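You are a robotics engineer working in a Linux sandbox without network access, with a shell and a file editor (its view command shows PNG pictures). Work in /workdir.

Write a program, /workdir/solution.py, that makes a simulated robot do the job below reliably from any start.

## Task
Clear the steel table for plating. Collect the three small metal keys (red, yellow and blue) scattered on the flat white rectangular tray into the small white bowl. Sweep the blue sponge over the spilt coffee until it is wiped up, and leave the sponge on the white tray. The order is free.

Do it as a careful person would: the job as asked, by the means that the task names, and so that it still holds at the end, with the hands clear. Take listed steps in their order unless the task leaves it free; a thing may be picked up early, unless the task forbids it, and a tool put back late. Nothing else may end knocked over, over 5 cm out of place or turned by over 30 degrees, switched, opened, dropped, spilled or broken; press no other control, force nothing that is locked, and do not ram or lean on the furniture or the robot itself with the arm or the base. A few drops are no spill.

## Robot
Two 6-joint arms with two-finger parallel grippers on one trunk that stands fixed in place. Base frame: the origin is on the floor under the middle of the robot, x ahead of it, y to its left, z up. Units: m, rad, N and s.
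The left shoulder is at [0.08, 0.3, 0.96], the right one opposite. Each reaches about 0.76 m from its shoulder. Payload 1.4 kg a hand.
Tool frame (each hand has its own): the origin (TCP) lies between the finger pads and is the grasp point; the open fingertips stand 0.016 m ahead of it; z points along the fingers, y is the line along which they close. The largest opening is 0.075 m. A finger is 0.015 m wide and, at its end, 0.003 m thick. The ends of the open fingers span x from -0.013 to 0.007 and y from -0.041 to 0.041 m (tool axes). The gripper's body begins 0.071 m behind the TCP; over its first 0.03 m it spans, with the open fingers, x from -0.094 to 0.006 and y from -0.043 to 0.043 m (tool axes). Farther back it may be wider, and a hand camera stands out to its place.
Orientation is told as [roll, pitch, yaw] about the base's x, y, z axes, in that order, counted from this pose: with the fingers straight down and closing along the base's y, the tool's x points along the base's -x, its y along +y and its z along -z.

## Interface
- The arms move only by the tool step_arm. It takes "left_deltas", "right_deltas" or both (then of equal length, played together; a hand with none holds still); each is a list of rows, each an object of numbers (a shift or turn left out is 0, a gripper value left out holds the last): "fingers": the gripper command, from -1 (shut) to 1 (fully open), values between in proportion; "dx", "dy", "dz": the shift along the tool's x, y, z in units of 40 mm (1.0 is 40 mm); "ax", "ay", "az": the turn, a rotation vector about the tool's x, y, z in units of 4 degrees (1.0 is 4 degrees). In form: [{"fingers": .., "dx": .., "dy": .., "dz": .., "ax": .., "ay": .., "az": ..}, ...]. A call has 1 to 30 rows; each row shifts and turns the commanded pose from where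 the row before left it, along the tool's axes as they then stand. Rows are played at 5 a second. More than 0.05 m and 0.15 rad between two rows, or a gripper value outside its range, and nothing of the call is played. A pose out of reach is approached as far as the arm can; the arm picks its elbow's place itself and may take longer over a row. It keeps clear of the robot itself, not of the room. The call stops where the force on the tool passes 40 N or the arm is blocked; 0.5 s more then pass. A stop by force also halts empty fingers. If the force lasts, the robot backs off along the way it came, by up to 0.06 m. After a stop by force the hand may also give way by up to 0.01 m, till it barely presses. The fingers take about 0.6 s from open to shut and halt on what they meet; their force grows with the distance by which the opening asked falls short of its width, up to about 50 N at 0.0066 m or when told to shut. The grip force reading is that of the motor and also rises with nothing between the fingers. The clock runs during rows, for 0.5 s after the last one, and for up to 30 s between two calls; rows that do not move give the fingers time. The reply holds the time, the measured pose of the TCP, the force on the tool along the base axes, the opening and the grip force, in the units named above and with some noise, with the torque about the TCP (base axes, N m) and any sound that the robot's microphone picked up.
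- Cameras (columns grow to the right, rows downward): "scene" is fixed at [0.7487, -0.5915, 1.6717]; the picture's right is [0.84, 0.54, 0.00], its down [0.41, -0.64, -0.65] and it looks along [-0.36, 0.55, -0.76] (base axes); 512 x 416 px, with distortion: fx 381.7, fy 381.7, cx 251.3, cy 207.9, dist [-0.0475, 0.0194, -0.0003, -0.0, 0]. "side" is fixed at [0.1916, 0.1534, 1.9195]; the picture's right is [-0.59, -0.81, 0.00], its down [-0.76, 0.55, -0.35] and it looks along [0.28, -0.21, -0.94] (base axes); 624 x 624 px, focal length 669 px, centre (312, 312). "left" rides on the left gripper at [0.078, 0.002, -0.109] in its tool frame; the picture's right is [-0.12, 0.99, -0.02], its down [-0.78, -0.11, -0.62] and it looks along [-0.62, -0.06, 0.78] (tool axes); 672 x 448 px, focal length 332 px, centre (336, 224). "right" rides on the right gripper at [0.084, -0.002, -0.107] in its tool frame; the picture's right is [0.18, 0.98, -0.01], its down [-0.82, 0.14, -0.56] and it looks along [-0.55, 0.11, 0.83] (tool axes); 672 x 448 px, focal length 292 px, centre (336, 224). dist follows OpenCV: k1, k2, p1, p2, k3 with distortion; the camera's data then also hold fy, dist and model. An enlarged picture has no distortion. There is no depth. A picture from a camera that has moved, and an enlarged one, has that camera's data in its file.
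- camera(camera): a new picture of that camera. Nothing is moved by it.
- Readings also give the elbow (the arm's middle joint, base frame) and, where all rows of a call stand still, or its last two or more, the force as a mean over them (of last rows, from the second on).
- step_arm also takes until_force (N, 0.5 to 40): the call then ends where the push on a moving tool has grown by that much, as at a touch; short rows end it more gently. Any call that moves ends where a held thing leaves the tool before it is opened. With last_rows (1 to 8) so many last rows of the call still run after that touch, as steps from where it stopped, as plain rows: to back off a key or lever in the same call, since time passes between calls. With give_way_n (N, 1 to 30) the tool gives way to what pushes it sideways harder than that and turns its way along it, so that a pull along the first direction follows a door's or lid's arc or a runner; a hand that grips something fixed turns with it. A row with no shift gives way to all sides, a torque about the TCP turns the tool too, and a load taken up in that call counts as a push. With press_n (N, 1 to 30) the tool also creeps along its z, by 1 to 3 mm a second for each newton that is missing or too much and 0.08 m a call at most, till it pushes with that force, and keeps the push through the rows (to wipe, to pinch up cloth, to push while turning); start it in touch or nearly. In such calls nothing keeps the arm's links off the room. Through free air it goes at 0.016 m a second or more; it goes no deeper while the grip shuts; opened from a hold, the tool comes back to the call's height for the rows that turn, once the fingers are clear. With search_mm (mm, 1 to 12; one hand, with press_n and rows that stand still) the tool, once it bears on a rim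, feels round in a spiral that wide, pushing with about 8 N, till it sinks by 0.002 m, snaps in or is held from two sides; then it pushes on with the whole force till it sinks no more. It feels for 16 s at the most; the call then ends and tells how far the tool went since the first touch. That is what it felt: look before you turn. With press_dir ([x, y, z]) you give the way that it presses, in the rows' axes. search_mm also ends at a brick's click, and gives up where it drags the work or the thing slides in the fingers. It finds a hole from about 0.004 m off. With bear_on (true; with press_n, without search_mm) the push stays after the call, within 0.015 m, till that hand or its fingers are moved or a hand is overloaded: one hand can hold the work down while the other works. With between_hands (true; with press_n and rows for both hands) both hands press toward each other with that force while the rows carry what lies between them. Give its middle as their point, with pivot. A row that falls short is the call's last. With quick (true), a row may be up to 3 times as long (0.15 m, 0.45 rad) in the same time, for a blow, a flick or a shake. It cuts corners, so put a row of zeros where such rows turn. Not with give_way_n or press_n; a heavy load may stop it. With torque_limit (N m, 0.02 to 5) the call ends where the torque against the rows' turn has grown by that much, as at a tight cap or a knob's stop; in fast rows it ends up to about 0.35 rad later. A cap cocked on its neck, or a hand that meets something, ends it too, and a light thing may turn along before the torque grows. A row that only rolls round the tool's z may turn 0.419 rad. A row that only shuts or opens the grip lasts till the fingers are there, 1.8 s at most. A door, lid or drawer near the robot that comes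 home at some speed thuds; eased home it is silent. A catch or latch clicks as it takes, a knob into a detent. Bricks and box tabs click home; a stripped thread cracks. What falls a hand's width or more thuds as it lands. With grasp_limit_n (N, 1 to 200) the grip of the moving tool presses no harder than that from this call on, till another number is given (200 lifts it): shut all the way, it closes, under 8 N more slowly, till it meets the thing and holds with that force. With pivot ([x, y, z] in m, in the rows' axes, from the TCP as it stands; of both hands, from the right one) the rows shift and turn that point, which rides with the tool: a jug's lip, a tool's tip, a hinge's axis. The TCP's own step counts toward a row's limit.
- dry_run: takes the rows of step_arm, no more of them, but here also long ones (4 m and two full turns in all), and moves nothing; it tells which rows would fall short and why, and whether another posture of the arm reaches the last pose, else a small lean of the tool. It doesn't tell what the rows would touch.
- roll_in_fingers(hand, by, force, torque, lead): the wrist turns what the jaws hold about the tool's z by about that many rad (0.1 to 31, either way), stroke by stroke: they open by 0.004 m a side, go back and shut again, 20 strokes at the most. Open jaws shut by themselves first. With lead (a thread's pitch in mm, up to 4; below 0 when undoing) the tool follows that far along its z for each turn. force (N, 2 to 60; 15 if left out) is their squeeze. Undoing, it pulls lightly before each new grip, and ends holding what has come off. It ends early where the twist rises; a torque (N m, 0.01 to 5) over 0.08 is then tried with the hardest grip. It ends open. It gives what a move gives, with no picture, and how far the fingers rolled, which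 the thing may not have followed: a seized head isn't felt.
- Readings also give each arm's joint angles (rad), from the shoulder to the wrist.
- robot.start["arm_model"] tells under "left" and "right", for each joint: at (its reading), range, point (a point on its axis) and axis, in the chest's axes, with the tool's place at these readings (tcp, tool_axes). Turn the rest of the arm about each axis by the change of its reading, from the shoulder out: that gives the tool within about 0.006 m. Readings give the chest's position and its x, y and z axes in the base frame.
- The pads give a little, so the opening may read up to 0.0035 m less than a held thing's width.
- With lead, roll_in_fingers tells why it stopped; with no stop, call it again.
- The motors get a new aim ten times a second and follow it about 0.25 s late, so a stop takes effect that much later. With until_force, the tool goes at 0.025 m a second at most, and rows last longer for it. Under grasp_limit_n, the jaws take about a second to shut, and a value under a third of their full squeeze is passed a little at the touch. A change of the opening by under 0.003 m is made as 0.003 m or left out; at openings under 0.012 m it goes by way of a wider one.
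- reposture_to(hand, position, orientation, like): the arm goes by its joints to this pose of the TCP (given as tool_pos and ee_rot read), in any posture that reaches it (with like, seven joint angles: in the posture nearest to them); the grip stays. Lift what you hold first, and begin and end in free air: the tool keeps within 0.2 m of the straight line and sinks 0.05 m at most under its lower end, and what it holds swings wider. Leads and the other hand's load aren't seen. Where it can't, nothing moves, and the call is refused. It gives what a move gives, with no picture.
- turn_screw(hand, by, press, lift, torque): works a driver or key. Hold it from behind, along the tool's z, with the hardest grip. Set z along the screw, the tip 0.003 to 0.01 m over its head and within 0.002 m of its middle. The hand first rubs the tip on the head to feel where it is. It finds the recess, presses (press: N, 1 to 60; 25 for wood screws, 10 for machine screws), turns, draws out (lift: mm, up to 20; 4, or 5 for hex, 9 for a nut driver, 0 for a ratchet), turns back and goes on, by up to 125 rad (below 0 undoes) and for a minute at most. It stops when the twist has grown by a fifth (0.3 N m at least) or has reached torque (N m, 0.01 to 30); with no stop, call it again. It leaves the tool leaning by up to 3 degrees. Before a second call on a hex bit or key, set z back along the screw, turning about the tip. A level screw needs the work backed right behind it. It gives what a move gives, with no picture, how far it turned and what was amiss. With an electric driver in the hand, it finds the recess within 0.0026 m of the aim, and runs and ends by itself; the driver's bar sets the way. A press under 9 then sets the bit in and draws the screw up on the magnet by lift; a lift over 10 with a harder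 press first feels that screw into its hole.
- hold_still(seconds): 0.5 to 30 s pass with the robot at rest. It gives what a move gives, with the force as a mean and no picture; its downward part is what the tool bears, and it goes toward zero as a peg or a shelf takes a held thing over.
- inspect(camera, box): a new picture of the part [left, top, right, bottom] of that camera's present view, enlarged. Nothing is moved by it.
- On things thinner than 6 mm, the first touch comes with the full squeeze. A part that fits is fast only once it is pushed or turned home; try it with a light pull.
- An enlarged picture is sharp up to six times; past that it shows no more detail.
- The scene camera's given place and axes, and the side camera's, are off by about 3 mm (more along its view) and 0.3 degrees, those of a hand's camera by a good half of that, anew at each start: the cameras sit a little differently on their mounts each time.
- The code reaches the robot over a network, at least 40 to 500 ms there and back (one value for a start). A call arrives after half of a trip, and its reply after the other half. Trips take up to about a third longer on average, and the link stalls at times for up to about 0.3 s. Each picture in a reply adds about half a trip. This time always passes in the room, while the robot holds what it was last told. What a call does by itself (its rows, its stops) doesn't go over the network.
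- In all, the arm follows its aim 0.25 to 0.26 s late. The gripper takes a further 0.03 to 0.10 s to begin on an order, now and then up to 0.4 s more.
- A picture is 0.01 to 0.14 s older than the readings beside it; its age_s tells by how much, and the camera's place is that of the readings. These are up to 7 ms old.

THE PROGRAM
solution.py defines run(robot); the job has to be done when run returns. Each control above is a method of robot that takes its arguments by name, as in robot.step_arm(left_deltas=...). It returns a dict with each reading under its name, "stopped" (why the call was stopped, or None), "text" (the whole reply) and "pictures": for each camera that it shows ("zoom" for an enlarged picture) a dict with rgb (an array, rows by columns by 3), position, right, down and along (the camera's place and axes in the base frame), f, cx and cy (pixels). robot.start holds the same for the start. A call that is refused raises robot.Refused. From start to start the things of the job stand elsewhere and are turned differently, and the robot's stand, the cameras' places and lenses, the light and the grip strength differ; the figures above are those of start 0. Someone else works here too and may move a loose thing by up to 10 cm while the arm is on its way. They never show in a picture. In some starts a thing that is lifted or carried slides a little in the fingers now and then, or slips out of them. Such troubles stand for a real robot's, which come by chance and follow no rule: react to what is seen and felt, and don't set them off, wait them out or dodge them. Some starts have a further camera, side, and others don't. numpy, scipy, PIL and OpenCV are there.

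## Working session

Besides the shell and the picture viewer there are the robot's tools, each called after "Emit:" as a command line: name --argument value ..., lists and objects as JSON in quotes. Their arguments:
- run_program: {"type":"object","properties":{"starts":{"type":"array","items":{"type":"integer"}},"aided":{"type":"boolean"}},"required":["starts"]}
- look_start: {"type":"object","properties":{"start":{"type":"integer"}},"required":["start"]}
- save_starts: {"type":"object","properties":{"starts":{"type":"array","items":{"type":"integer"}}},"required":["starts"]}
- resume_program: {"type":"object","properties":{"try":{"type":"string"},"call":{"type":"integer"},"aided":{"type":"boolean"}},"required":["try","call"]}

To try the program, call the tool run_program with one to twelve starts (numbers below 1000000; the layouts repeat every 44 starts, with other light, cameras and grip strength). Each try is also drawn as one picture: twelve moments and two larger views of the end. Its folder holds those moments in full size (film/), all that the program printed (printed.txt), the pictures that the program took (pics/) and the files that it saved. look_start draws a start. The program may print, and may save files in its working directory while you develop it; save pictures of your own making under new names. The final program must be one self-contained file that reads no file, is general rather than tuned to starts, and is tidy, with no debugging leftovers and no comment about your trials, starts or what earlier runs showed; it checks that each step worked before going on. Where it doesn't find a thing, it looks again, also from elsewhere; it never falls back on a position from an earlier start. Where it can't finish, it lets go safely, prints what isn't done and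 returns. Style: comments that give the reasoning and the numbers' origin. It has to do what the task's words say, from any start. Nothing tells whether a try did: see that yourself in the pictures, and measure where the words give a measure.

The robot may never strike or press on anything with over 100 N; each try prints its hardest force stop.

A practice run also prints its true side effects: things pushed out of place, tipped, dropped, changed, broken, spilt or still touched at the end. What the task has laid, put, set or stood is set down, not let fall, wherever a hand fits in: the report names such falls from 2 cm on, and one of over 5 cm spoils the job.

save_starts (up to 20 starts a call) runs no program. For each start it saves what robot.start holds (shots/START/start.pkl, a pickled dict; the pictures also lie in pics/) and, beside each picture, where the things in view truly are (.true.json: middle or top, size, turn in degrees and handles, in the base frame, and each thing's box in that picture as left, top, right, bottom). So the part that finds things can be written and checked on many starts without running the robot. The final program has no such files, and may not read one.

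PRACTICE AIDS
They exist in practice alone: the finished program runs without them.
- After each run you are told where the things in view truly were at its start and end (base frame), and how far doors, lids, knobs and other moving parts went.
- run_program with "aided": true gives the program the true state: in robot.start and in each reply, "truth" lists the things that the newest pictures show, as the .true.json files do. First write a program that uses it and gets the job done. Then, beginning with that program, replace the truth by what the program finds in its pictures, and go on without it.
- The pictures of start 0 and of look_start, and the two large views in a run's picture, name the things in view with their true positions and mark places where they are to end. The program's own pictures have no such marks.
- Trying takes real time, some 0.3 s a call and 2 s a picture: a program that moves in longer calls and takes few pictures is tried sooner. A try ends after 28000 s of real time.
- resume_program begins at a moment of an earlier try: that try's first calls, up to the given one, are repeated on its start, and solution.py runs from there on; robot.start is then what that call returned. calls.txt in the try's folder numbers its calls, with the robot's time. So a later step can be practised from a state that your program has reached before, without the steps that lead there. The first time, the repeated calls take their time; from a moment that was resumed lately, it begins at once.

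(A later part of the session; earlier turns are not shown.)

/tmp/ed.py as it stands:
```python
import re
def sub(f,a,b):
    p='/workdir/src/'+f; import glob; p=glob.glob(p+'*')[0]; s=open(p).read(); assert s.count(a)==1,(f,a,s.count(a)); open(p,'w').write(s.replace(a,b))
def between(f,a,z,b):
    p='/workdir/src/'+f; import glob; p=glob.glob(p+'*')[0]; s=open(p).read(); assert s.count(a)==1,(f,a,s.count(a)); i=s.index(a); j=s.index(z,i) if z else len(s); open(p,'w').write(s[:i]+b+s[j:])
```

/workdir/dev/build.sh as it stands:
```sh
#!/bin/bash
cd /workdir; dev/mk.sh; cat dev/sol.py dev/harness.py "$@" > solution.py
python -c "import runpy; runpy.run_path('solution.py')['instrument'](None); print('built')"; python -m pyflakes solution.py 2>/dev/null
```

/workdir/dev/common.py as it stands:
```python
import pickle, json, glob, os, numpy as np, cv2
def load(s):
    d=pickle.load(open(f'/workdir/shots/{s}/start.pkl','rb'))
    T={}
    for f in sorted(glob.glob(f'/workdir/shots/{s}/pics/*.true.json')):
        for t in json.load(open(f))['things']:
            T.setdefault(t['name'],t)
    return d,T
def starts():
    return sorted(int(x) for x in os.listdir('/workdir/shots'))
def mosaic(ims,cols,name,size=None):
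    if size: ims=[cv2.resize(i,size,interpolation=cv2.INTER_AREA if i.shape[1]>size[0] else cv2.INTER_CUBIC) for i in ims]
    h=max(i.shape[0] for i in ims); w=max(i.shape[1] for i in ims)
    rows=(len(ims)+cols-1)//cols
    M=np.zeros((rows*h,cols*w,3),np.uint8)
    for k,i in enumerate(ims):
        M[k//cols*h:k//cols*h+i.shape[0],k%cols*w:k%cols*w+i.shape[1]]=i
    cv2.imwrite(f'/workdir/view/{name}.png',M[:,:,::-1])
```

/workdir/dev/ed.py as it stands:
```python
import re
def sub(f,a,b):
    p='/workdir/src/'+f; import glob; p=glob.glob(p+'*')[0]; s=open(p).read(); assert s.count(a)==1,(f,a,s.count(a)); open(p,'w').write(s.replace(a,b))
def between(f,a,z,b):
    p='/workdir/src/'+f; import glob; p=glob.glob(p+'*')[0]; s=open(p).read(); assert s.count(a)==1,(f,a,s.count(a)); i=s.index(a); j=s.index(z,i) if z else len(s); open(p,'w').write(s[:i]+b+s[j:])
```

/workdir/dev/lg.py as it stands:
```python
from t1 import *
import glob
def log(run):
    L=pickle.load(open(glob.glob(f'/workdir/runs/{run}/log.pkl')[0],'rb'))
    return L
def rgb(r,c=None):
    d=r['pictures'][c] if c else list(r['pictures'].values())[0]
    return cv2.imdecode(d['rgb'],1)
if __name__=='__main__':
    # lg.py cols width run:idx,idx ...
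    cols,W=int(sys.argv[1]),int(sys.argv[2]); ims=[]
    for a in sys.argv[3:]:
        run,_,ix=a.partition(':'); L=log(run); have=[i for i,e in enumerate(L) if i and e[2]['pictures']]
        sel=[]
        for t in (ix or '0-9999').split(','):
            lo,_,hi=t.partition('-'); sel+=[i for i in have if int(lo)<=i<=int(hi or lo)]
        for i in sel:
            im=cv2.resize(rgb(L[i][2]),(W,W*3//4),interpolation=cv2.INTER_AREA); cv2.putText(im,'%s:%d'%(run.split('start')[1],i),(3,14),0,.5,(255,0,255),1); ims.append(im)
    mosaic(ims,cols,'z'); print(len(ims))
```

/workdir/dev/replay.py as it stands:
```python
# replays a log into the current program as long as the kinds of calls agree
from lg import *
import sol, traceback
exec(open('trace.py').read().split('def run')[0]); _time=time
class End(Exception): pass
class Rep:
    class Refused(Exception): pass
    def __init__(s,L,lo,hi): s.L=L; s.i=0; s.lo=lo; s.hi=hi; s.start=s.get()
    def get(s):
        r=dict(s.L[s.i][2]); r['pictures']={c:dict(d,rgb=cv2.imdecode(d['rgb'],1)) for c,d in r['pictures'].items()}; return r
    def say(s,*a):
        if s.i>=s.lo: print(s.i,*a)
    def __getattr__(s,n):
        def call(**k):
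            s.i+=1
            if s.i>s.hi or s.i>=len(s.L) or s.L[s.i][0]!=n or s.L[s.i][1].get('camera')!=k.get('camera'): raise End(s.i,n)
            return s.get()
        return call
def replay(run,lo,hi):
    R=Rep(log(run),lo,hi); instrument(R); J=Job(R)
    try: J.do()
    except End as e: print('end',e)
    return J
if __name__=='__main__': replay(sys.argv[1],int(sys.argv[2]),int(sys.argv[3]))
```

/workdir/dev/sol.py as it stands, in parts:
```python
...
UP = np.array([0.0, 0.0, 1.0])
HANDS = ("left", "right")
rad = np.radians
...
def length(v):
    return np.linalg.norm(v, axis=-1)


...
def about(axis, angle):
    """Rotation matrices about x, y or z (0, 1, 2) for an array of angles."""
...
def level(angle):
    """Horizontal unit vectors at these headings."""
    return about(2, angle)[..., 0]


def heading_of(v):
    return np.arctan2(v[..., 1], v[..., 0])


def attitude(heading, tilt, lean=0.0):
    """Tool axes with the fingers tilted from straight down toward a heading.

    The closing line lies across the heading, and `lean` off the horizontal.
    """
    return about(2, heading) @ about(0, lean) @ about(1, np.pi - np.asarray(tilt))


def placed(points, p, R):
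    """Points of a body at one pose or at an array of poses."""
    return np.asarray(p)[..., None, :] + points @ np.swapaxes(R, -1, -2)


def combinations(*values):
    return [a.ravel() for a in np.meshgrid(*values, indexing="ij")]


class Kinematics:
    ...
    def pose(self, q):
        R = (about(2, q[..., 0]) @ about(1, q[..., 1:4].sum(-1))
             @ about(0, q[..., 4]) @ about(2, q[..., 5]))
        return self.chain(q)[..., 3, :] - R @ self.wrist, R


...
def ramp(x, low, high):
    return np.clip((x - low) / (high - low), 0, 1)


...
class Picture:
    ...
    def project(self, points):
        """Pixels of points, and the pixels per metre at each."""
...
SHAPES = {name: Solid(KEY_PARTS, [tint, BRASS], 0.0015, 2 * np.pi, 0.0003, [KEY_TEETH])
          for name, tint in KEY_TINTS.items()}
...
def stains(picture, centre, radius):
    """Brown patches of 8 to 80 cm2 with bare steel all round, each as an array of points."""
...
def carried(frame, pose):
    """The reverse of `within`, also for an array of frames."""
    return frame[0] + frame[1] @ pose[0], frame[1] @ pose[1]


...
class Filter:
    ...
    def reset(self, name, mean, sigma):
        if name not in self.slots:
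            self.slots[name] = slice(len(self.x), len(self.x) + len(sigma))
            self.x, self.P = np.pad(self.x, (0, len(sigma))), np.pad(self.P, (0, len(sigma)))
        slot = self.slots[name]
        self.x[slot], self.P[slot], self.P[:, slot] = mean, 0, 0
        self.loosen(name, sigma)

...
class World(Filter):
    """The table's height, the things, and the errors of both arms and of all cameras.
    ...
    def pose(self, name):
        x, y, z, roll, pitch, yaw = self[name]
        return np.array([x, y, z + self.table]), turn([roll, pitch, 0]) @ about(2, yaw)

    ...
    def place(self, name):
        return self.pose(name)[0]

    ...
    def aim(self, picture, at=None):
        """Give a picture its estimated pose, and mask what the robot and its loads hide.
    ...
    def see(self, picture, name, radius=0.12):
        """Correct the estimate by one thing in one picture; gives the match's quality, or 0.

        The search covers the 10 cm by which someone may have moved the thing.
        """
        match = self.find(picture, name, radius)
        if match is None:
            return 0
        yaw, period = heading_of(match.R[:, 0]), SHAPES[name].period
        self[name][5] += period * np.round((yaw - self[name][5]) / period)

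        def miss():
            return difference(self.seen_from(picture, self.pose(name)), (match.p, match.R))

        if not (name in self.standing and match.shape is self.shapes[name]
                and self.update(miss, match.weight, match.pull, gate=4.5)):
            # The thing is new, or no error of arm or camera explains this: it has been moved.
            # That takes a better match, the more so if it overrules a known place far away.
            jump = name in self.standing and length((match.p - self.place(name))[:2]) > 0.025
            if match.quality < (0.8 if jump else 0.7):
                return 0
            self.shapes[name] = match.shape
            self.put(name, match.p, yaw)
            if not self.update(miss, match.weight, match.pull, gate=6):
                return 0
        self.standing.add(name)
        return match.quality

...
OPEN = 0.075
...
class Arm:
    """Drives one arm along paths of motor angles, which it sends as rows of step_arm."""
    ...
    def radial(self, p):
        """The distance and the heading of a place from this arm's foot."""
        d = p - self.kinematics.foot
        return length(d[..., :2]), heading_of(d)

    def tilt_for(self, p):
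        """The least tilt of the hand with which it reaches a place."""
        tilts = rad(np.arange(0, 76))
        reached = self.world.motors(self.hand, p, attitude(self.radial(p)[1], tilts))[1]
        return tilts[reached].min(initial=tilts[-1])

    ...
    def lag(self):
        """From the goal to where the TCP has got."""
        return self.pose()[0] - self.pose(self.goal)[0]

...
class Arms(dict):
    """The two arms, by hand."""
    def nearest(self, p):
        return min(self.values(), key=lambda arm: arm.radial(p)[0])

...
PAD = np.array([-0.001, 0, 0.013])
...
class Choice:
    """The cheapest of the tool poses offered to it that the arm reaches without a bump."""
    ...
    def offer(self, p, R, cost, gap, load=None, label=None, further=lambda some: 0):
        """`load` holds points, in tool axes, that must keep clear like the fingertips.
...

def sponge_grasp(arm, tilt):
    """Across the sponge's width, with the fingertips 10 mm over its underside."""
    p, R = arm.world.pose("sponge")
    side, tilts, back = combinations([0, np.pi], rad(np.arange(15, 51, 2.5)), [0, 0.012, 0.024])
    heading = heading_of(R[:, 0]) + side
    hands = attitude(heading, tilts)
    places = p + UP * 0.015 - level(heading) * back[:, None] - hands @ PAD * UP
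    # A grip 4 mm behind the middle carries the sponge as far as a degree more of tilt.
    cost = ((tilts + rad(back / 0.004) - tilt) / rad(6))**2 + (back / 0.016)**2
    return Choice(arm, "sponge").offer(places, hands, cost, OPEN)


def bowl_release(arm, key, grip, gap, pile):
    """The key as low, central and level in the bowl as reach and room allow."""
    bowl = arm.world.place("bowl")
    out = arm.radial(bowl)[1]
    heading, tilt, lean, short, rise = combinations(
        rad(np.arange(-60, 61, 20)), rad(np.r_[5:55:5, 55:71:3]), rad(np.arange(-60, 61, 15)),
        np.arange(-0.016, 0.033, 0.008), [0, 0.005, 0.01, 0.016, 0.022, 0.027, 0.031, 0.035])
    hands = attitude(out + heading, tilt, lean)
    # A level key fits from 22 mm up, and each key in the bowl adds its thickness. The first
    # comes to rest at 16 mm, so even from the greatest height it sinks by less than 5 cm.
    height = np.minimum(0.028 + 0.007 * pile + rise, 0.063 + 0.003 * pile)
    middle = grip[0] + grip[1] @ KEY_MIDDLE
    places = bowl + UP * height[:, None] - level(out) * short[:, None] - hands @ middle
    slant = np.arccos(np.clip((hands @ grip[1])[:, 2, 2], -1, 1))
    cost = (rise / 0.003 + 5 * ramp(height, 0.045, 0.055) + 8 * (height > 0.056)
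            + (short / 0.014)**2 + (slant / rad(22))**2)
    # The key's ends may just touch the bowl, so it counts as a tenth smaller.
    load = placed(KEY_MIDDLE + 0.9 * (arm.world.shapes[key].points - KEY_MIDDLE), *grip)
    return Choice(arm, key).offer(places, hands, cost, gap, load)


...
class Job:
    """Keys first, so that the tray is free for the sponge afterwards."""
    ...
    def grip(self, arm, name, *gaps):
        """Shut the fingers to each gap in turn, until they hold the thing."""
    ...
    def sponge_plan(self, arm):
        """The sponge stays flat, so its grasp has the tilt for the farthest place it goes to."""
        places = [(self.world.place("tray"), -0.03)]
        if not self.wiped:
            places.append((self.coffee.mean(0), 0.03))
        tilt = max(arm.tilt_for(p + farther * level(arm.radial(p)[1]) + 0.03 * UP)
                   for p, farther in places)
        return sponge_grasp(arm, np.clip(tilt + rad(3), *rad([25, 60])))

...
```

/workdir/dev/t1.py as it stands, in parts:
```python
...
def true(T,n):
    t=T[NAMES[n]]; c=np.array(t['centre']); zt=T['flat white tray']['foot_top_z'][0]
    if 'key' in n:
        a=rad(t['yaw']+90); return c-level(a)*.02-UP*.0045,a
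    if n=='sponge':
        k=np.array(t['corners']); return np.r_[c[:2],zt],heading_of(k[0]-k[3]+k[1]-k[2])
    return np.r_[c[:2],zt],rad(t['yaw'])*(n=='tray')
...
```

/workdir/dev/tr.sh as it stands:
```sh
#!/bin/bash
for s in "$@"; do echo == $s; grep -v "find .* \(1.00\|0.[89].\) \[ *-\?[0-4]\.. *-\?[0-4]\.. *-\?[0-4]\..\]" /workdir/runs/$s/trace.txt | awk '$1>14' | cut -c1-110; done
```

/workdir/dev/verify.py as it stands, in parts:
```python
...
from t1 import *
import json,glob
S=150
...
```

View /workdir/view/z.png

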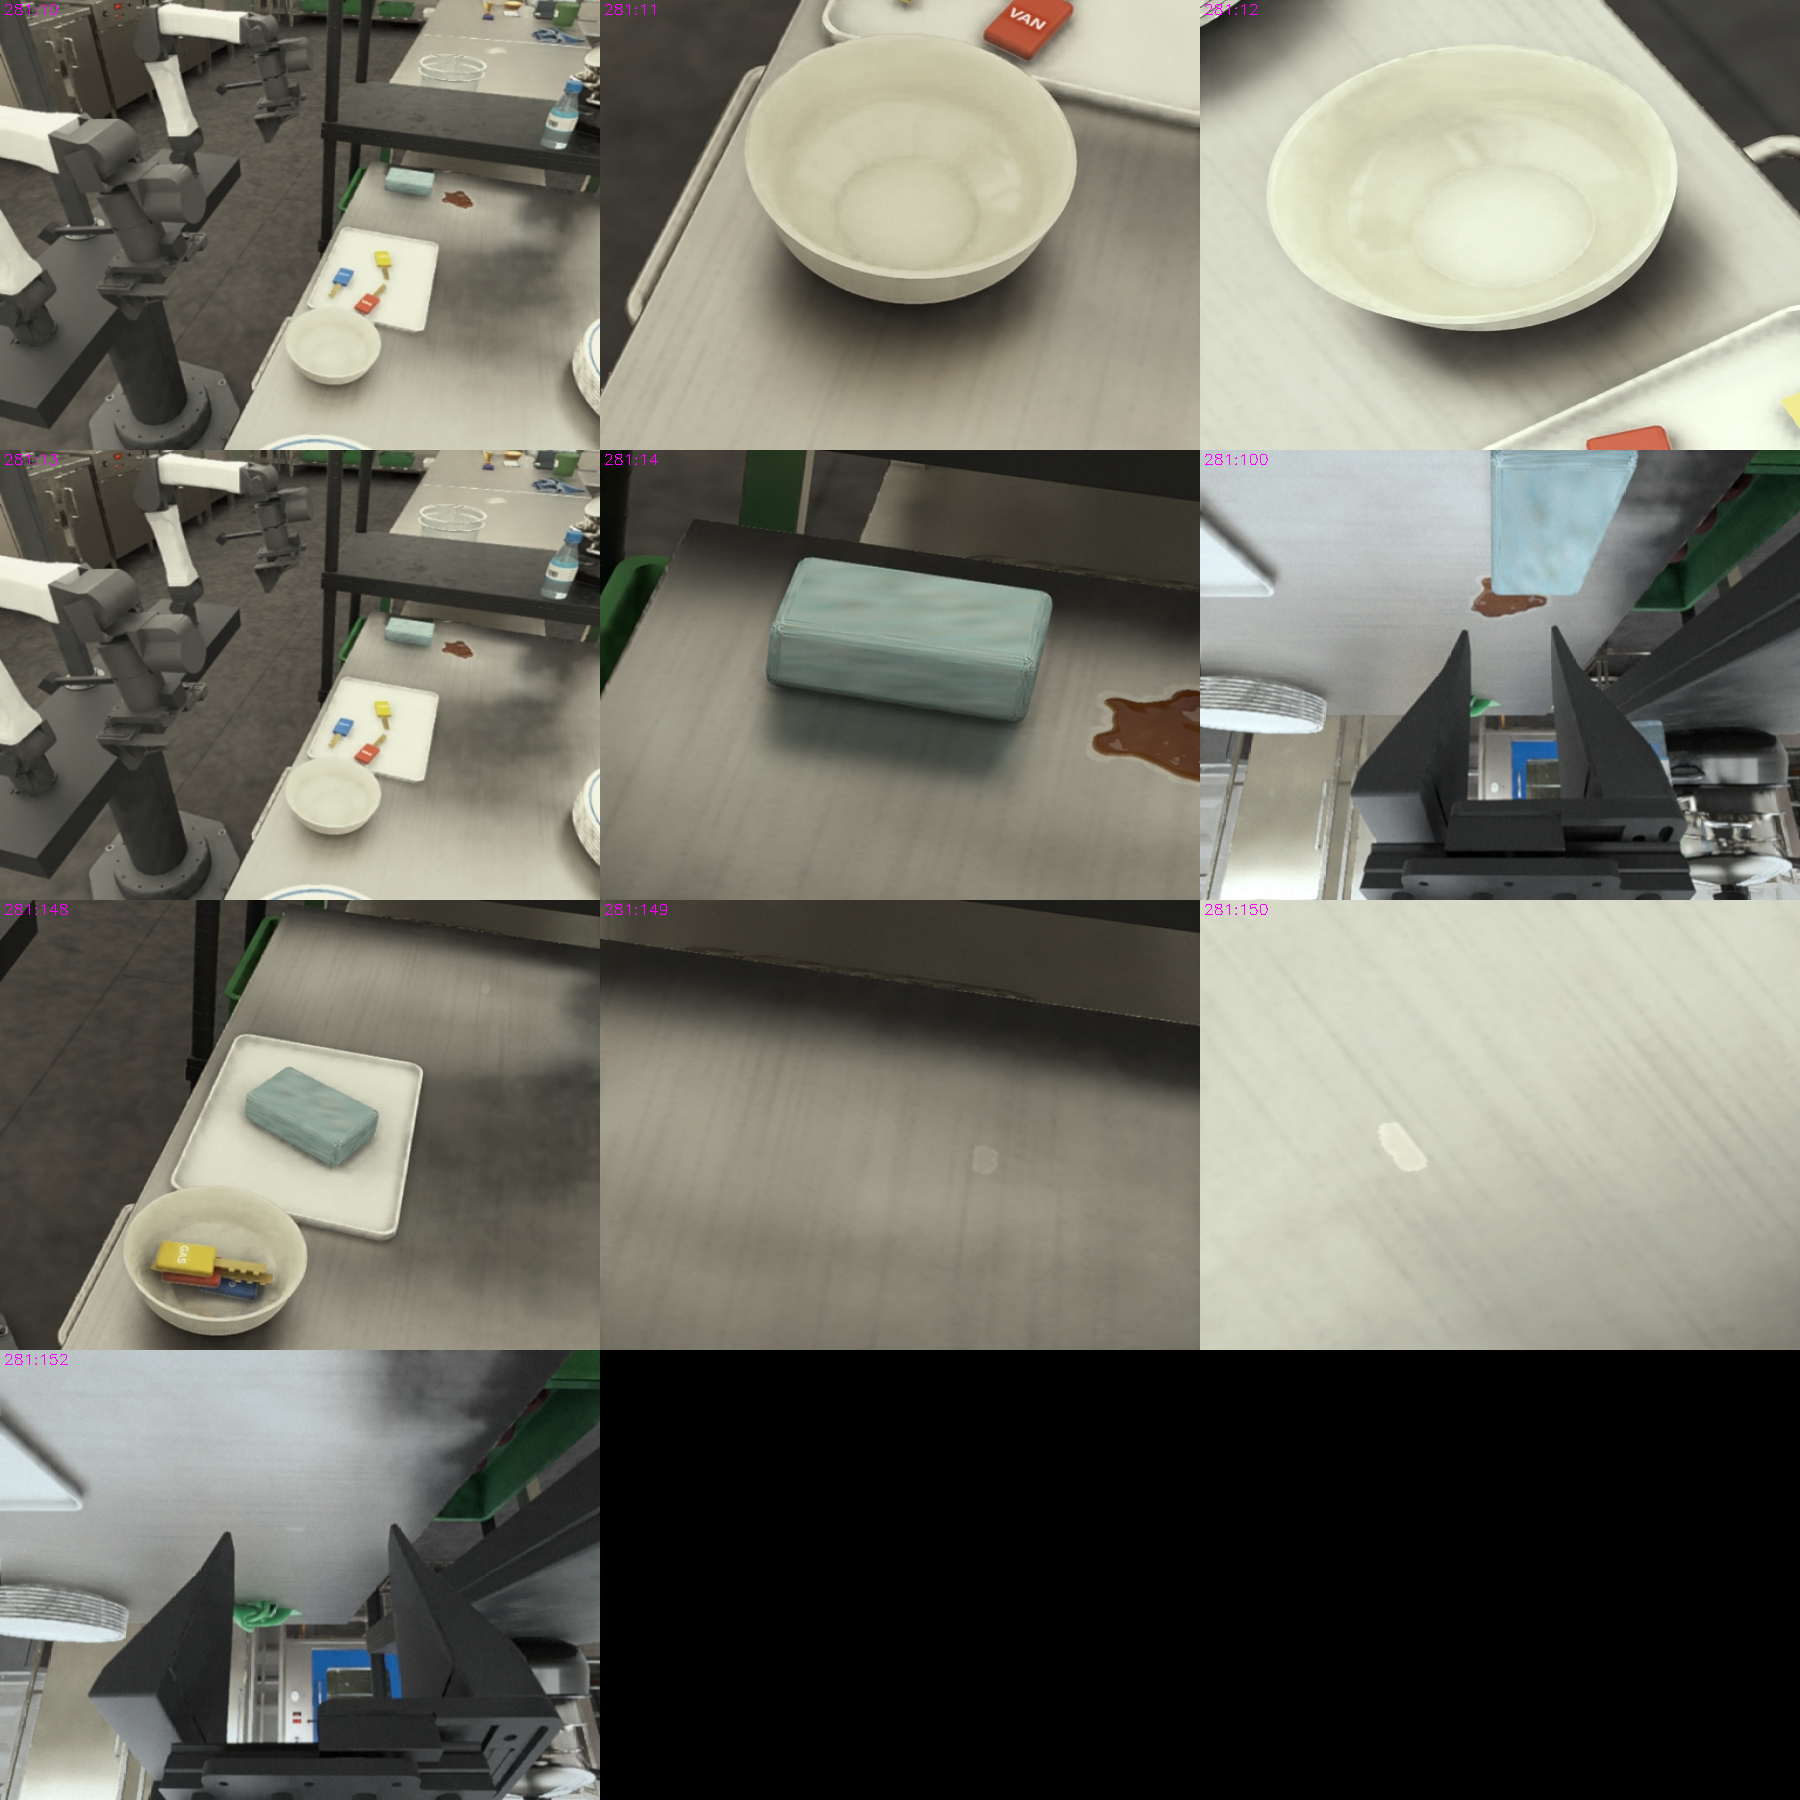

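```bash
cd /workdir/dev && export PYTHONPATH=.:$PYTHONPATH; cat > t20.py <<'EOF'
from replay import *
run=sys.argv[1]
sc=Job.scrub
def scrub(J,arm):
    w=J.world; grip=w.load[arm.hand][1]; c=np.r_[(J.coffee.min(0)+J.coffee.max(0))[:2]/2,w.table]; ax=about(2,arm.radial(c)[1])
    loc=(J.coffee-c)@ax; print('coffee r',arm.radial(c)[0],'extent',loc.min(0)*1e3,loc.max(0)*1e3,'grip',grip[0]*1e3,'tilt',np.degrees(np.arccos(-arm.pose()[1][2,2])))
    go=arm.go
    def g(*q,**k):
        go(*q,**k)
        if len(q)>20:
            P=np.array([(carried(arm.pose(x),grip)[0]-c)@ax for x in q])*1e3; print(' planned',P.min(0),P.max(0),'lag',arm.lag()@ax*1e3,'sponge pitch',np.degrees(np.arcsin((carried(arm.pose(),grip)[1][:,2]@ax)[:2])))
    arm.go=g; sc(J,arm); raise End()
Job.scrub=scrub
replay(run,999,999)
EOF
python t20.py 028_start281 & python t20.py 028_start338; wait
```

```text
coffee r 0.6309825940174021 extent [-35.9 -39.2   0.1] [37.5 40.5  0.1] grip [ 7.8 -0.3 24.3] tilt 43.32038634482236
 planned [-32.0 -39.9 -13.9] [ 28.0  40.1 -13.9] lag [13.0  9.7 16.7] sponge pitch [-3.8 -1.0]
 planned [-32.0 -39.8 -13.9] [ 28.0  40.2 -13.9] lag [ 14.3 -10.7  16.9] sponge pitch [-3.8  1.0]
 planned [-32.0 -39.8 -13.9] [ 28.0  40.2 -13.9] lag [13.5  9.0 16.5] sponge pitch [-3.7 -1.1]
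 planned [-32.0 -39.8 -13.9] [ 28.0  40.2 -13.9] lag [ 14.4 -10.2  16.8] sponge pitch [-4.0  0.9]
 planned [-32.0 -39.8 -13.9] [ 28.0  40.2 -13.9] lag [14.2  9.6 16.7] sponge pitch [-3.8 -1.2]
end 
coffee r 0.6995838733635343 extent [-34.0 -39.0   0.1] [34.0 39.0  0.1] grip [ 8.6  1.2 24.8] tilt 45.43669810888953
 planned [-32.0 -40.0 -14.1] [-32.0  40.0 -14.1] lag [ 6.8 15.7 16.0] sponge pitch [-3.1 -1.3]
 planned [-32.0 -40.0 -14.1] [-32.0  40.0 -14.1] lag [  8.3 -13.4  15.7] sponge pitch [-3.0  1.3]
 planned [-32.0 -40.0 -14.1] [-32.0  40.0 -14.1] lag [ 8.3 16.1 15.9] sponge pitch [-2.9 -1.2]
 planned [-32.0 -40.0 -14.1] [-32.0  40.0 -14.1] lag [  9.0 -13.8  16.2] sponge pitch [-3.1  1.3]
 planned [-32.0 -40.0 -14.1] [-32.0  40.0 -14.1] lag [ 8.4 17.3 15.8] sponge pitch [-3.0 -1.4]
end 
```

```bash
cd /workdir/dev && export PYTHONPATH=.:$PYTHONPATH; cat > t21.py <<'EOF'
from replay import *
ims=[]
fi=World.find
def find(w,pic,name,r):
    pose=w.pose(name); m=fi(w,pic,name,r)
    if name=='bowl' and pic.camera in HANDS:
        im=np.ascontiguousarray(np.clip(pic.rgb,0,255).astype(np.uint8)[...,::-1])
        for ps,col in ((pose,(255,0,0)),((m.p,m.R) if m else None,(0,0,255))):
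            if ps:
                for u in pic.project(placed(SHAPES['bowl'].points[::2],*ps))[0]: cv2.circle(im,tuple(int(v) for v in u),1,col,-1)
        cv2.putText(im,'%.2f'%(m.quality if m else 0),(3,20),0,.7,(255,0,255),2); ims.append(cv2.resize(im,(600,400)))
    return m
World.find=find
replay(sys.argv[1],999,int(sys.argv[2])); mosaic(ims,3,'z')
EOF
python t21.py 028_start87 68
```

```text
end (69, 'inspect')
```

View /workdir/view/z.png

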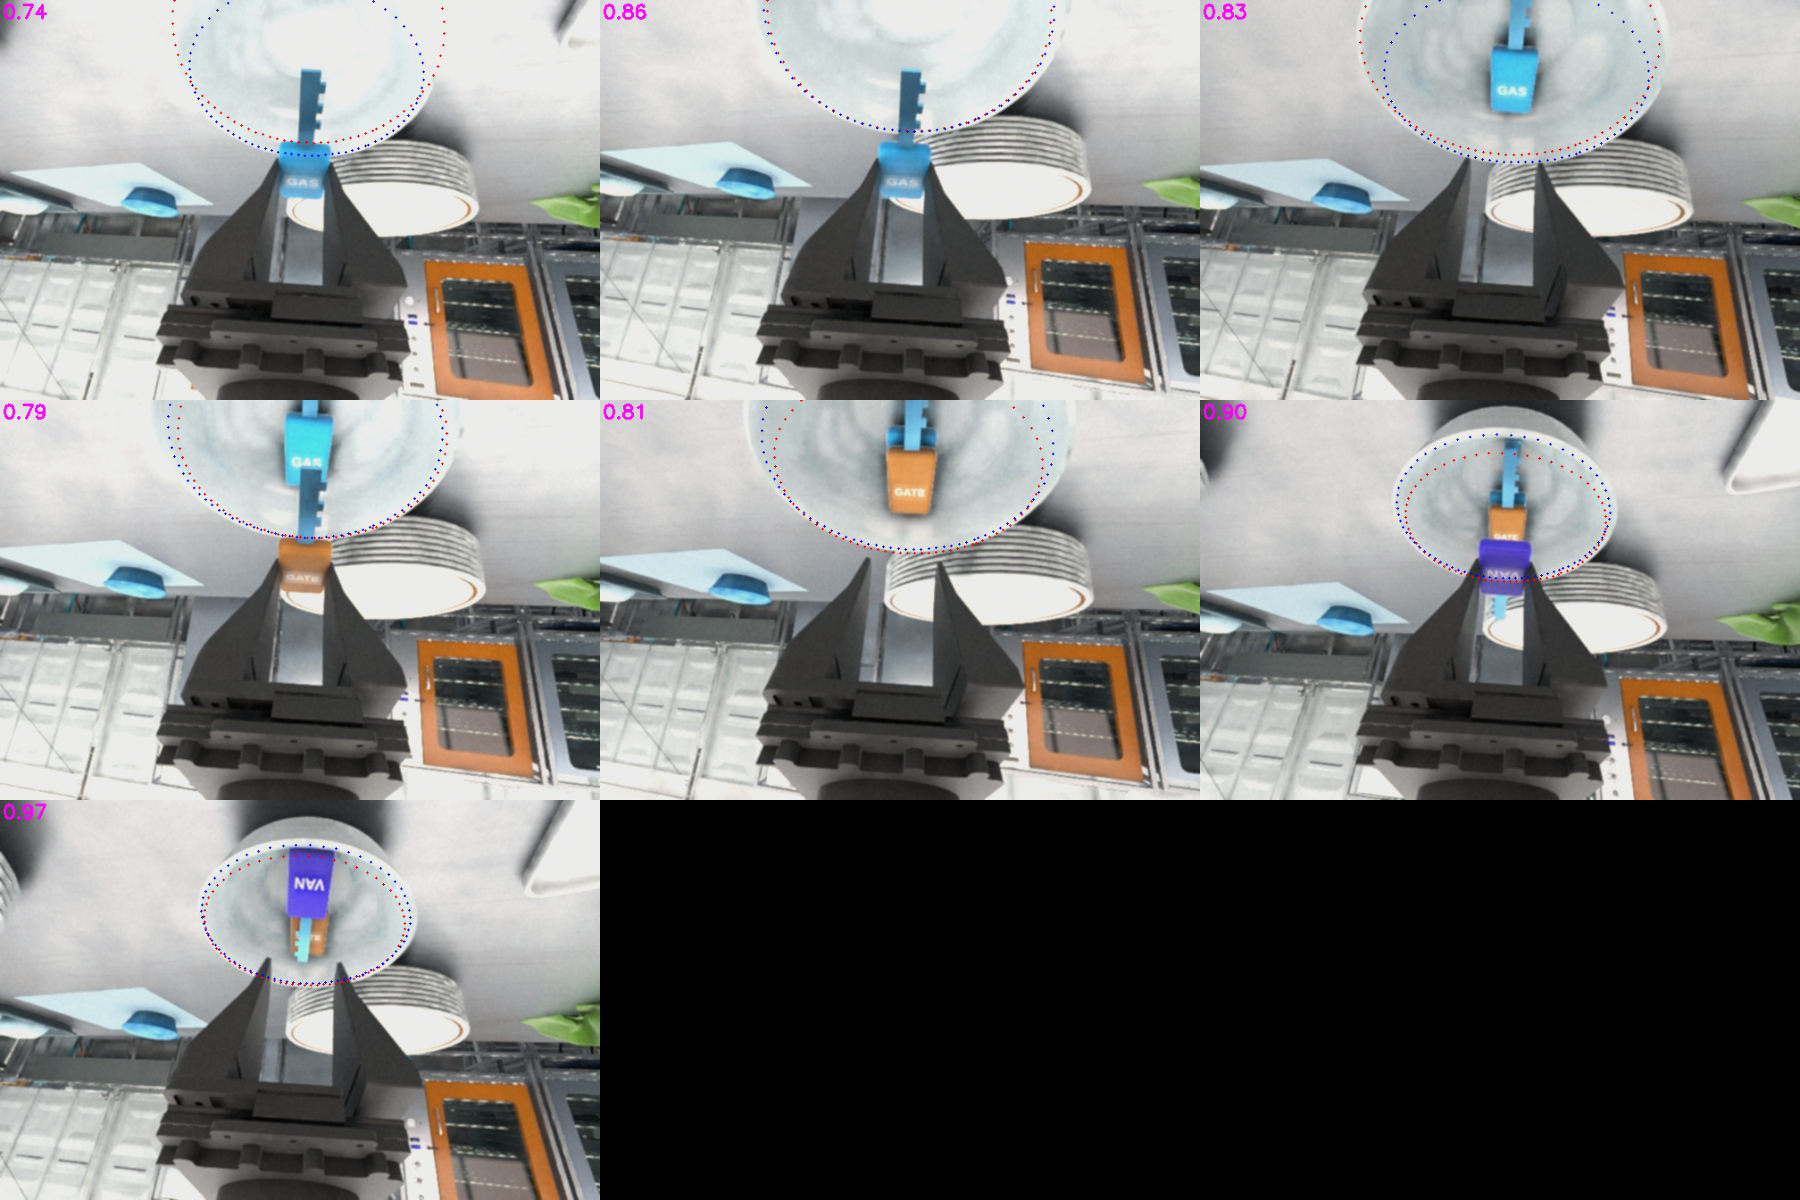

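```bash
cd /workdir/dev && export PYTHONPATH=.:$PYTHONPATH; cat t1.py | head -40; cat > t22.py <<'EOF'
from t1 import *
seen={}
for s in starts():
    st,T=load(s)
    if 'blue sponge' not in T: continue
    p,a=true(T,'sponge'); key=tuple(np.round(p[:2],2))
    if key in seen: continue
    w=World(st); w.reset('table',p[2],[.001]); best=None
    for c in w.fixed:
        for x in stains(w.aim(w.cameras[c]),p,.2):
            if .08<length(x.mean(0)-p)<.16 and (best is None or len(x)>len(best)): best=x
    if best is None: continue
    arms=Arms({h:Arm(None,w,h) for h in HANDS}); c=best.mean(0); arm=arms.nearest(c)
    seen[key]=(arm.radial(c)[0],s,np.degrees(arm.tilt_for(c+.03*level(arm.radial(c)[1])+.03*UP))+3,arm.radial(p)[0])
for v in sorted(seen.values())[::-1][:14]: print('%.3f start %d tilt %.0f sponge r %.3f'%v)
print(len(seen))
EOF
python t22.py
```

```text
from common import *; from sol import *; from explib import pose
import sys,time
np.set_printoptions(precision=1,suppress=True,linewidth=220,floatmode='fixed')
NAMES={'red key':'van key','yellow key':'gas key','blue key':'gate key','sponge':'blue sponge','tray':'flat white tray','bowl':'soup bowl'}
def true(T,n):
    t=T[NAMES[n]]; c=np.array(t['centre']); zt=T['flat white tray']['foot_top_z'][0]
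    if 'key' in n:
        a=rad(t['yaw']+90); return c-level(a)*.02-UP*.0045,a
    if n=='sponge':
        k=np.array(t['corners']); return np.r_[c[:2],zt],heading_of(k[0]-k[3]+k[1]-k[2])
    return np.r_[c[:2],zt],rad(t['yaw'])*(n=='tray')
if __name__=='__main__':
  for s in (1,2,5,11,13,17,18,21,22,25,26,31):
    L=pickle.load(open(f'../runs/005_start{s}/log.pkl','rb')); st=L[0][1]; T={t['name']:t for t in st['truth']}
    W={c:white_of(p['rgb']) for c,p in st['pictures'].items()}
    for ci,c in ((-1,'scene'),):
        g=lambda tag:Picture(c,[list(r['pictures'].values())[0] for t,r,_ in L if t==tag][ci],W[c])
        o=[]
        for tag,n in [('ztray',k) for k in KEYS]+[('ztray','tray'),('zbowl','bowl'),('zbowl2','bowl'),('zsponge','sponge')]:
            pic=g(tag); p,a=true(T,n); r=search(pic,SHAPES[n],p,0.12,2); sc,q,b=r[0]
            m=Match(pic,SHAPES[n],q,about(2,b),np.diag([.01,.01,.0001,.001,.001,.2])**2)
            o.append('%s %.2f/%.2f %s %.0f %.2f'%(n[:2],sc,r[1][0],(m.p-p)[:2]*1e3,np.degrees(wrap(heading_of(m.R[:,0])-a)),m.agrees))
        print(s,' | '.join(o))
0.702 start 281 tilt 72 sponge r 0.584
0.669 start 31 tilt 61 sponge r 0.549
0.665 start 9 tilt 61 sponge r 0.543
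0.661 start 244 tilt 59 sponge r 0.542
0.642 start 237 tilt 54 sponge r 0.529
0.630 start 30 tilt 52 sponge r 0.511
0.616 start 354 tilt 47 sponge r 0.494
0.614 start 1 tilt 48 sponge r 0.492
0.611 start 38 tilt 47 sponge r 0.494
0.610 start 19 tilt 47 sponge r 0.492
0.600 start 28 tilt 45 sponge r 0.477
0.596 start 17 tilt 43 sponge r 0.480
0.592 start 39 tilt 43 sponge r 0.472
0.592 start 26 tilt 42 sponge r 0.472
48
```

```bash
cd /workdir/dev && python - <<'EOF'
from ed import *
between('p6','def sponge_grasp(arm, tilt):','def bowl_release','''def sponge_grasp(arm, tilt):
    """Across the sponge's width, with the fingertips 10 mm over its underside."""
    p, R = arm.world.pose("sponge")
    side, tilts, back = combinations([0, np.pi], rad(np.arange(15, 51, 2.5)),
                                     [0, 0.01, 0.02, 0.028])
    heading = heading_of(R[:, 0]) + side
    hands = attitude(heading, tilts)
    places = p + UP * 0.015 - level(heading) * back[:, None] - hands @ PAD * UP
    # Past 45 degrees the hand's camera nears the table; a grip at the rear reaches farther.
    rear = 0.028 * ramp(tilt, rad(45), rad(70))
    cost = ((tilts - np.clip(tilt, *rad([25, 55]))) / rad(6))**2 + ((back - rear) / 0.016)**2
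    return Choice(arm, "sponge").offer(places, hands, cost, OPEN)


''')
sub('p7','return sponge_grasp(arm, np.clip(tilt + rad(3), *rad([25, 60])))','return sponge_grasp(arm, tilt + rad(3))')
sub('p3','''            # That takes a better match, the more so if it overrules a known place far away.
            jump = name in self.standing and length((match.p - self.place(name))[:2]) > 0.025
            if match.quality < (0.8 if jump else 0.7):
                return 0
''','''            # That takes a better match, the more so if it overrules a known place far away,
            # and most of all close over the bowl, where highlights can pass for its rim.
            jump = name in self.standing and length((match.p - self.place(name))[:2]) > 0.025
            glare = name == "bowl" and name in self.standing and picture.camera in HANDS
            if match.quality < (0.92 if glare else 0.8 if jump else 0.7):
                return 0
''')
EOF
cd ..; dev/build.sh dev/trace.py; sed -n 92,104p runs/028_start281/calls.txt
```

```text
built
92 163.7 s camera
93 167.8 s step_arm
94 168.0 s inspect
95 168.4 s inspect
96 172.4 s step_arm
97 172.7 s camera
98 173.1 s inspect
99 175.2 s step_arm
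100 175.4 s camera
101 177.4 s step_arm
102 177.7 s inspect
103 178.1 s camera
104 182.1 s step_arm
```

Emit:
resume_program --try "028_start281" --call 93 --aided true

```text
start 281: the program ran to its end; ended at 168 s after 0 calls; force stops 0; side effects: none; picture: runs/029_start281/film.png
truly, at the start (base frame, m): van key middle [0.612, -0.107, 0.896], turned -22.0 degrees; soup bowl middle [0.569, -0.26, 0.915], turned -100.0 degrees; gas key middle [0.62, -0.01, 0.896], turned -165.0 degrees; gate key middle [0.548, -0.083, 0.896], turned 170.0 degrees; blue sponge middle [0.643, 0.324, 0.905]; flat white tray middle [0.612, -0.037, 0.893], turned -4.0 degrees; plating table left drawer middle [0.654, -0.209, 0.749], slid to 0.0 (shut 0.0, open 0.4); dinner plate middle [0.607, -0.532, 0.896], turned -83.0 degrees; dinner plate middle [0.607, -0.532, 0.902], turned -83.0 degrees; dinner plate middle [0.607, -0.532, 0.909], turned -83.0 degrees; dinner plate middle [0.607, -0.532, 0.915], turned -83.0 degrees; dinner plate middle [0.607, -0.532, 0.922], turned -83.0 degrees; dinner plate middle [0.607, -0.532, 0.928], turned -83.0 degrees; plating table right drawer middle [0.537, -0.701, 0.749], slid to 0.0771 (shut 0.0, open 0.4)
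truly, at the end (base frame, m): van key middle [0.573, -0.26, 0.913], turned -85.0 degrees; soup bowl middle [0.569, -0.259, 0.915], turned -101.0 degrees; gas key middle [0.567, -0.258, 0.922], turned -86.0 degrees; gate key middle [0.562, -0.259, 0.903], turned 95.0 degrees; blue sponge middle [0.643, 0.324, 0.905]; flat white tray middle [0.613, -0.038, 0.893], turned -4.0 degrees; dinner plate middle [0.607, -0.532, 0.928], turned -83.0 degrees; dinner plate middle [0.607, -0.532, 0.922], turned -83.0 degrees; dinner plate middle [0.607, -0.532, 0.915], turned -83.0 degrees; dinner plate middle [0.607, -0.532, 0.909], turned -83.0 degrees; dinner plate middle [0.607, -0.532, 0.902], turned -83.0 degrees; dinner plate middle [0.607, -0.532, 0.896], turned -83.0 degrees
truly, parts that move: plating table left drawer slides from 0 (shut) to 400 (open) mm: 0 at the start, 0 to 0 on the way, 0 at the end; plating table right drawer slides from 0 (shut) to 400 (open) mm: 77.1 at the start, 77.1 to 77.1 on the way, 77.1 at the end
on.py", line 694, in __init__
    self.mounts[ha
```

Emit:
run_program --starts '[281,87,31,9]' --aided true

```text
start 281: the program ran to its end; ended at 314 s after 162 calls; force stops 0; side effects: none; picture: runs/030_start281/film.png
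truly, at the start (base frame, m): van key middle [0.612, -0.107, 0.896], turned -22.0 degrees; soup bowl middle [0.569, -0.26, 0.915], turned -100.0 degrees; gas key middle [0.62, -0.01, 0.896], turned -165.0 degrees; gate key middle [0.548, -0.083, 0.896], turned 170.0 degrees; blue sponge middle [0.643, 0.324, 0.905]; flat white tray middle [0.612, -0.037, 0.893], turned -4.0 degrees; plating table left drawer middle [0.654, -0.209, 0.749], slid to 0.0 (shut 0.0, open 0.4); dinner plate middle [0.607, -0.532, 0.896], turned -83.0 degrees; dinner plate middle [0.607, -0.532, 0.902], turned -83.0 degrees; dinner plate middle [0.607, -0.532, 0.909], turned -83.0 degrees; dinner plate middle [0.607, -0.532, 0.915], turned -83.0 degrees; dinner plate middle [0.607, -0.532, 0.922], turned -83.0 degrees; dinner plate middle [0.607, -0.532, 0.928], turned -83.0 degrees; plating table right drawer middle [0.537, -0.701, 0.749], slid to 0.0771 (shut 0.0, open 0.4)
truly, at the end (base frame, m): van key middle [0.573, -0.258, 0.913], turned -88.0 degrees; soup bowl middle [0.569, -0.26, 0.915], turned -100.0 degrees; gas key middle [0.568, -0.257, 0.922], turned -85.0 degrees; gate key middle [0.562, -0.259, 0.903], turned 94.0 degrees; blue sponge middle [0.616, -0.038, 0.909]; flat white tray middle [0.614, -0.037, 0.893], turned -4.0 degrees; dinner plate middle [0.607, -0.532, 0.928], turned -83.0 degrees; dinner plate middle [0.607, -0.532, 0.922], turned -83.0 degrees; dinner plate middle [0.607, -0.532, 0.915], turned -83.0 degrees; dinner plate middle [0.607, -0.532, 0.909], turned -83.0 degrees; dinner plate middle [0.607, -0.532, 0.902], turned -83.0 degrees; dinner plate middle [0.607, -0.532, 0.896], turned -83.0 degrees
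truly, parts that move: plating table left drawer slides from 0 (shut) to 400 (open) mm: 0 at the start, 0 to 0 on the way, 0 at the end; plating table right drawer slides from 0 (shut) to 400 (open) mm: 77.1 at the start, 77.1 to 77.1 on the way, 77.1 at the end
Done.

start 87: the program ran to its end; ended at 323 s after 166 calls; force stops 0; side effects: none; picture: runs/030_start87/film.png
truly, at the start (base frame, m): van key middle [0.467, -0.513, 0.879], turned -33.0 degrees; soup bowl middle [0.416, -0.712, 0.898], turned 76.0 degrees; gas key middle [0.431, -0.45, 0.879], turned -10.0 degrees; gate key middle [0.504, -0.399, 0.879], turned 167.0 degrees; blue sponge middle [0.563, -0.146, 0.888]; flat white tray middle [0.508, -0.447, 0.876], turned -28.0 degrees; plating table left drawer middle [0.277, -0.596, 0.732], slid to 0.0 (shut 0.0, open 0.4)
truly, at the end (base frame, m): van key middle [0.416, -0.712, 0.897], turned -140.0 degrees; soup bowl middle [0.416, -0.712, 0.898], turned 76.0 degrees; gas key middle [0.418, -0.711, 0.888], turned 43.0 degrees; gate key middle [0.417, -0.711, 0.906], turned 41.0 degrees; blue sponge middle [0.506, -0.446, 0.892]; flat white tray middle [0.509, -0.447, 0.876], turned -28.0 degrees; plating table left drawer middle [0.277, -0.596, 0.732], slid to 0.0 (shut 0.0, open 0.4)
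truly, parts that move: plating table left drawer slides from 0 (shut) to 400 (open) mm: 0 at the start, 0 to 0 on the way, 0 at the end
Done.

start 31: the program ran to its end; ended at 315 s after 150 calls; force stops 0; side effects: none; picture: runs/030_start31/film.png
truly, at the start (base frame, m): van key middle [0.571, -0.087, 0.885], turned -7.0 degrees; soup bowl middle [0.556, -0.252, 0.905], turned 49.0 degrees; gas key middle [0.525, -0.077, 0.885], turned -3.0 degrees; gate key middle [0.553, 0.015, 0.885], turned -165.0 degrees; blue sponge middle [0.609, 0.324, 0.894]; flat white tray middle [0.584, -0.02, 0.882], turned -2.0 degrees; plating table left drawer middle [0.639, -0.208, 0.738], slid to 0.0 (shut 0.0, open 0.4); dinner plate middle [0.635, -0.544, 0.892], turned -110.0 degrees; dinner plate middle [0.635, -0.544, 0.885], turned -110.0 degrees; dinner plate middle [0.635, -0.544, 0.898], turned -110.0 degrees; dinner plate middle [0.635, -0.544, 0.905], turned -110.0 degrees; dinner plate middle [0.635, -0.544, 0.911], turned -110.0 degrees; dinner plate middle [0.635, -0.544, 0.917], turned -110.0 degrees
truly, at the end (base frame, m): van key middle [0.557, -0.251, 0.901], turned -84.0 degrees; soup bowl middle [0.556, -0.252, 0.905], turned 49.0 degrees; gas key middle [0.563, -0.252, 0.893], turned -88.0 degrees; gate key middle [0.55, -0.251, 0.91], turned 98.0 degrees; blue sponge middle [0.591, -0.031, 0.898]; flat white tray middle [0.593, -0.02, 0.882], turned -1.0 degrees; dinner plate middle [0.635, -0.544, 0.917], turned -110.0 degrees; dinner plate middle [0.635, -0.544, 0.911], turned -110.0 degrees; dinner plate middle [0.635, -0.544, 0.905], turned -110.0 degrees; dinner plate middle [0.635, -0.544, 0.898], turned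 -110.0 degrees; dinner plate middle [0.635, -0.544, 0.892], turned -110.0 degrees; dinner plate middle [0.635, -0.544, 0.885], turned -110.0 degrees
truly, parts that move: plating table left drawer slides from 0 (shut) to 400 (open) mm: 0 at the start, 0 to 0 on the way, 0 at the end
Done.

start 9: the program ran to its end; ended at 293 s after 166 calls; force stops 0; side effects: none; picture: runs/030_start9/film.png
truly, at the start (base frame, m): van key middle [0.568, -0.025, 0.897], turned 77.0 degrees; soup bowl middle [0.528, -0.284, 0.917], turned -29.0 degrees; gas key middle [0.51, -0.095, 0.897], turned 175.0 degrees; gate key middle [0.567, -0.108, 0.897], turned -5.0 degrees; blue sponge middle [0.603, 0.313, 0.907]; flat white tray middle [0.569, -0.051, 0.895], turned -4.0 degrees; plating table left drawer middle [0.575, -0.216, 0.751], slid to 0.0455 (shut 0.0, open 0.4); spoon middle [0.596, -0.211, 0.72], turned -95.0 degrees; dinner plate middle [0.618, -0.475, 0.898], turned -149.0 degrees; dinner plate middle [0.618, -0.475, 0.904], turned -149.0 degrees; dinner plate middle [0.618, -0.475, 0.911], turned -149.0 degrees; dinner plate middle [0.618, -0.475, 0.917], turned -149.0 degrees; dinner plate middle [0.618, -0.475, 0.924], turned -149.0 degrees; dinner plate middle [0.618, -0.475, 0.93], turned -149.0 degrees; spoon middle [0.649, -0.214, 0.72], turned -94.0 degrees
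truly, at the end (base frame, m): van key middle [0.53, -0.284, 0.925], turned 93.0 degrees; soup bowl middle [0.528, -0.284, 0.917], turned -29.0 degrees; gas key middle [0.522, -0.283, 0.907], turned 91.0 degrees; gate key middle [0.531, -0.284, 0.916], turned -88.0 degrees; blue sponge middle [0.581, -0.054, 0.911]; flat white tray middle [0.581, -0.052, 0.895], turned -3.0 degrees; dinner plate middle [0.618, -0.475, 0.93], turned -149.0 degrees; dinner plate middle [0.618, -0.475, 0.924], turned -149.0 degrees; dinner plate middle [0.618, -0.475, 0.917], turned -149.0 degrees; dinner plate middle [0.618, -0.475, 0.911], turned -149.0 degrees; dinner plate middle [0.618, -0.475, 0.904], turned -149.0 degrees; dinner plate middle [0.618, -0.475, 0.898], turned -149.0 degrees; spoon middle [0.545, -0.208, 0.72], turned -96.0 degrees; plating table left drawer middle [0.575, -0.216, 0.751], slid to 0.0455 (shut 0.0, open 0.4); spoon middle [0.596, -0.211, 0.72], turned -95.0 degrees
truly, parts that move: plating table left drawer slides from 0 (shut) to 400 (open) mm: 45.5 at the start, 45.5 to 45.5 on the way, 45.5 at the end
Done.
```

```bash
cd /workdir/dev && export PYTHONPATH=.:$PYTHONPATH; sed -i 's/^S=150/S=int(os.environ.get("S",150))/; s/^import json,glob/import json,glob,os/' verify.py; S=200 python verify.py $(ls ../runs | grep '^030'); python t20.py 030_start281 | head -3 & python t20.py 030_start9 | head -3; wait; ./tr.sh 030_start9 | sed -n '/coffee \[/,/review/p'; grep -c . ../runs/030_start87/trace.txt; grep "bowl" ../runs/030_start87/trace.txt | head -30
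```

```text
coffee r 0.6615857312195933 extent [-34.7 -38.8   0.2] [35.4 39.3  0.2] grip [ 2.8  0.2 30.6] tilt 45.17896497898525
 planned [-32.0 -40.0 -14.0] [ 20.0  40.0 -14.0] lag [13.5 10.2 15.8] sponge pitch [-3.7 -1.1]
 planned [-32.0 -40.0 -14.0] [ 20.0  40.0 -14.0] lag [ 12.6 -11.0  16.1] sponge pitch [-3.6  1.1]
coffee r 0.6983652360973988 extent [-34.0 -38.1   0.2] [34.0 38.1  0.2] grip [-1.1  0.6 37.5] tilt 45.60434006476847
 planned [-32.0 -40.0 -14.0] [-12.0  40.0 -14.0] lag [11.0 11.3 16.7] sponge pitch [-3.6 -0.9]
 planned [-32.0 -40.1 -14.1] [-12.0  39.9 -14.1] lag [12.9 -8.8 15.6] sponge pitch [-3.8  0.8]
75 coffee [725.5 283.6 887.5] 65.8
81   settled l r 0.525 tilt 48 lag [ 0.6 -0.3  4.5] low 47.7 gap 75.1 F 0
81 approach left sponge cost 3.3 None 0.075
83   settled l r 0.524 tilt 48 lag [-0.8 -0.1 -0.4] low 8.9 gap 75.1 F 0
88   set_gap l r 0.529 tilt 49 lag [4.3 0.9 2.4] low 1.9 gap 38.3 F 10
89 scrub cpu 34
110 set_on_tray cpu 34
112    find left tray -- 
117   touch 2.3 l r 0.610 tilt 50 lag [ 3.9 -3.6 15.8] low 4.6 gap 38.3 F 10
118   set_gap l r 0.608 tilt 49 lag [-2.0  1.2 -4.5] low 0.3 gap 75.1 F 0
118    put sponge [580.1 -54.3 889.4] 
120    put sponge [583.4 -56.9 892.8] 
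127 coffee_left 0.0
127 review cpu 36
169
9    put bowl [ 418.7 -708.2  879.2] 
10    find scene bowl 1.00 [-3.3 -2.0  0.4]
10    put bowl [ 415.4 -710.2  875.7] 
10 hunt bowl True
25 put_in_bowl cpu 24
27    find right bowl 0.67 [ 17.1 -18.3  -0.1]
28    find scene bowl 1.00 [0.5 0.2 0.6]
33    find right bowl 0.78 [ 11.2 -12.5   1.4]
33   in_bowl yellow key right True
36    find right bowl 1.00 [-0.2  1.6  0.2]
38    find right bowl -- 
43 put_in_bowl cpu 25
45    find right bowl -- 
46    find scene bowl 0.99 [0.2 0.2 0.6]
51    find right bowl 0.83 [ 4.8 -9.9  1.3]
51   in_bowl red key right True
60 put_in_bowl cpu 28
62    find right bowl 0.67 [ 2.7 -6.5  0.8]
67    find right bowl 0.94 [-1.7 -0.6  0.5]
67   in_bowl blue key right True
127    find scene bowl 1.00 [0.5 0.6 0.2]
129   in_bowl red key scene True
129   in_bowl yellow key scene False
129   in_bowl yellow key side False
164   in_bowl blue key scene True
```

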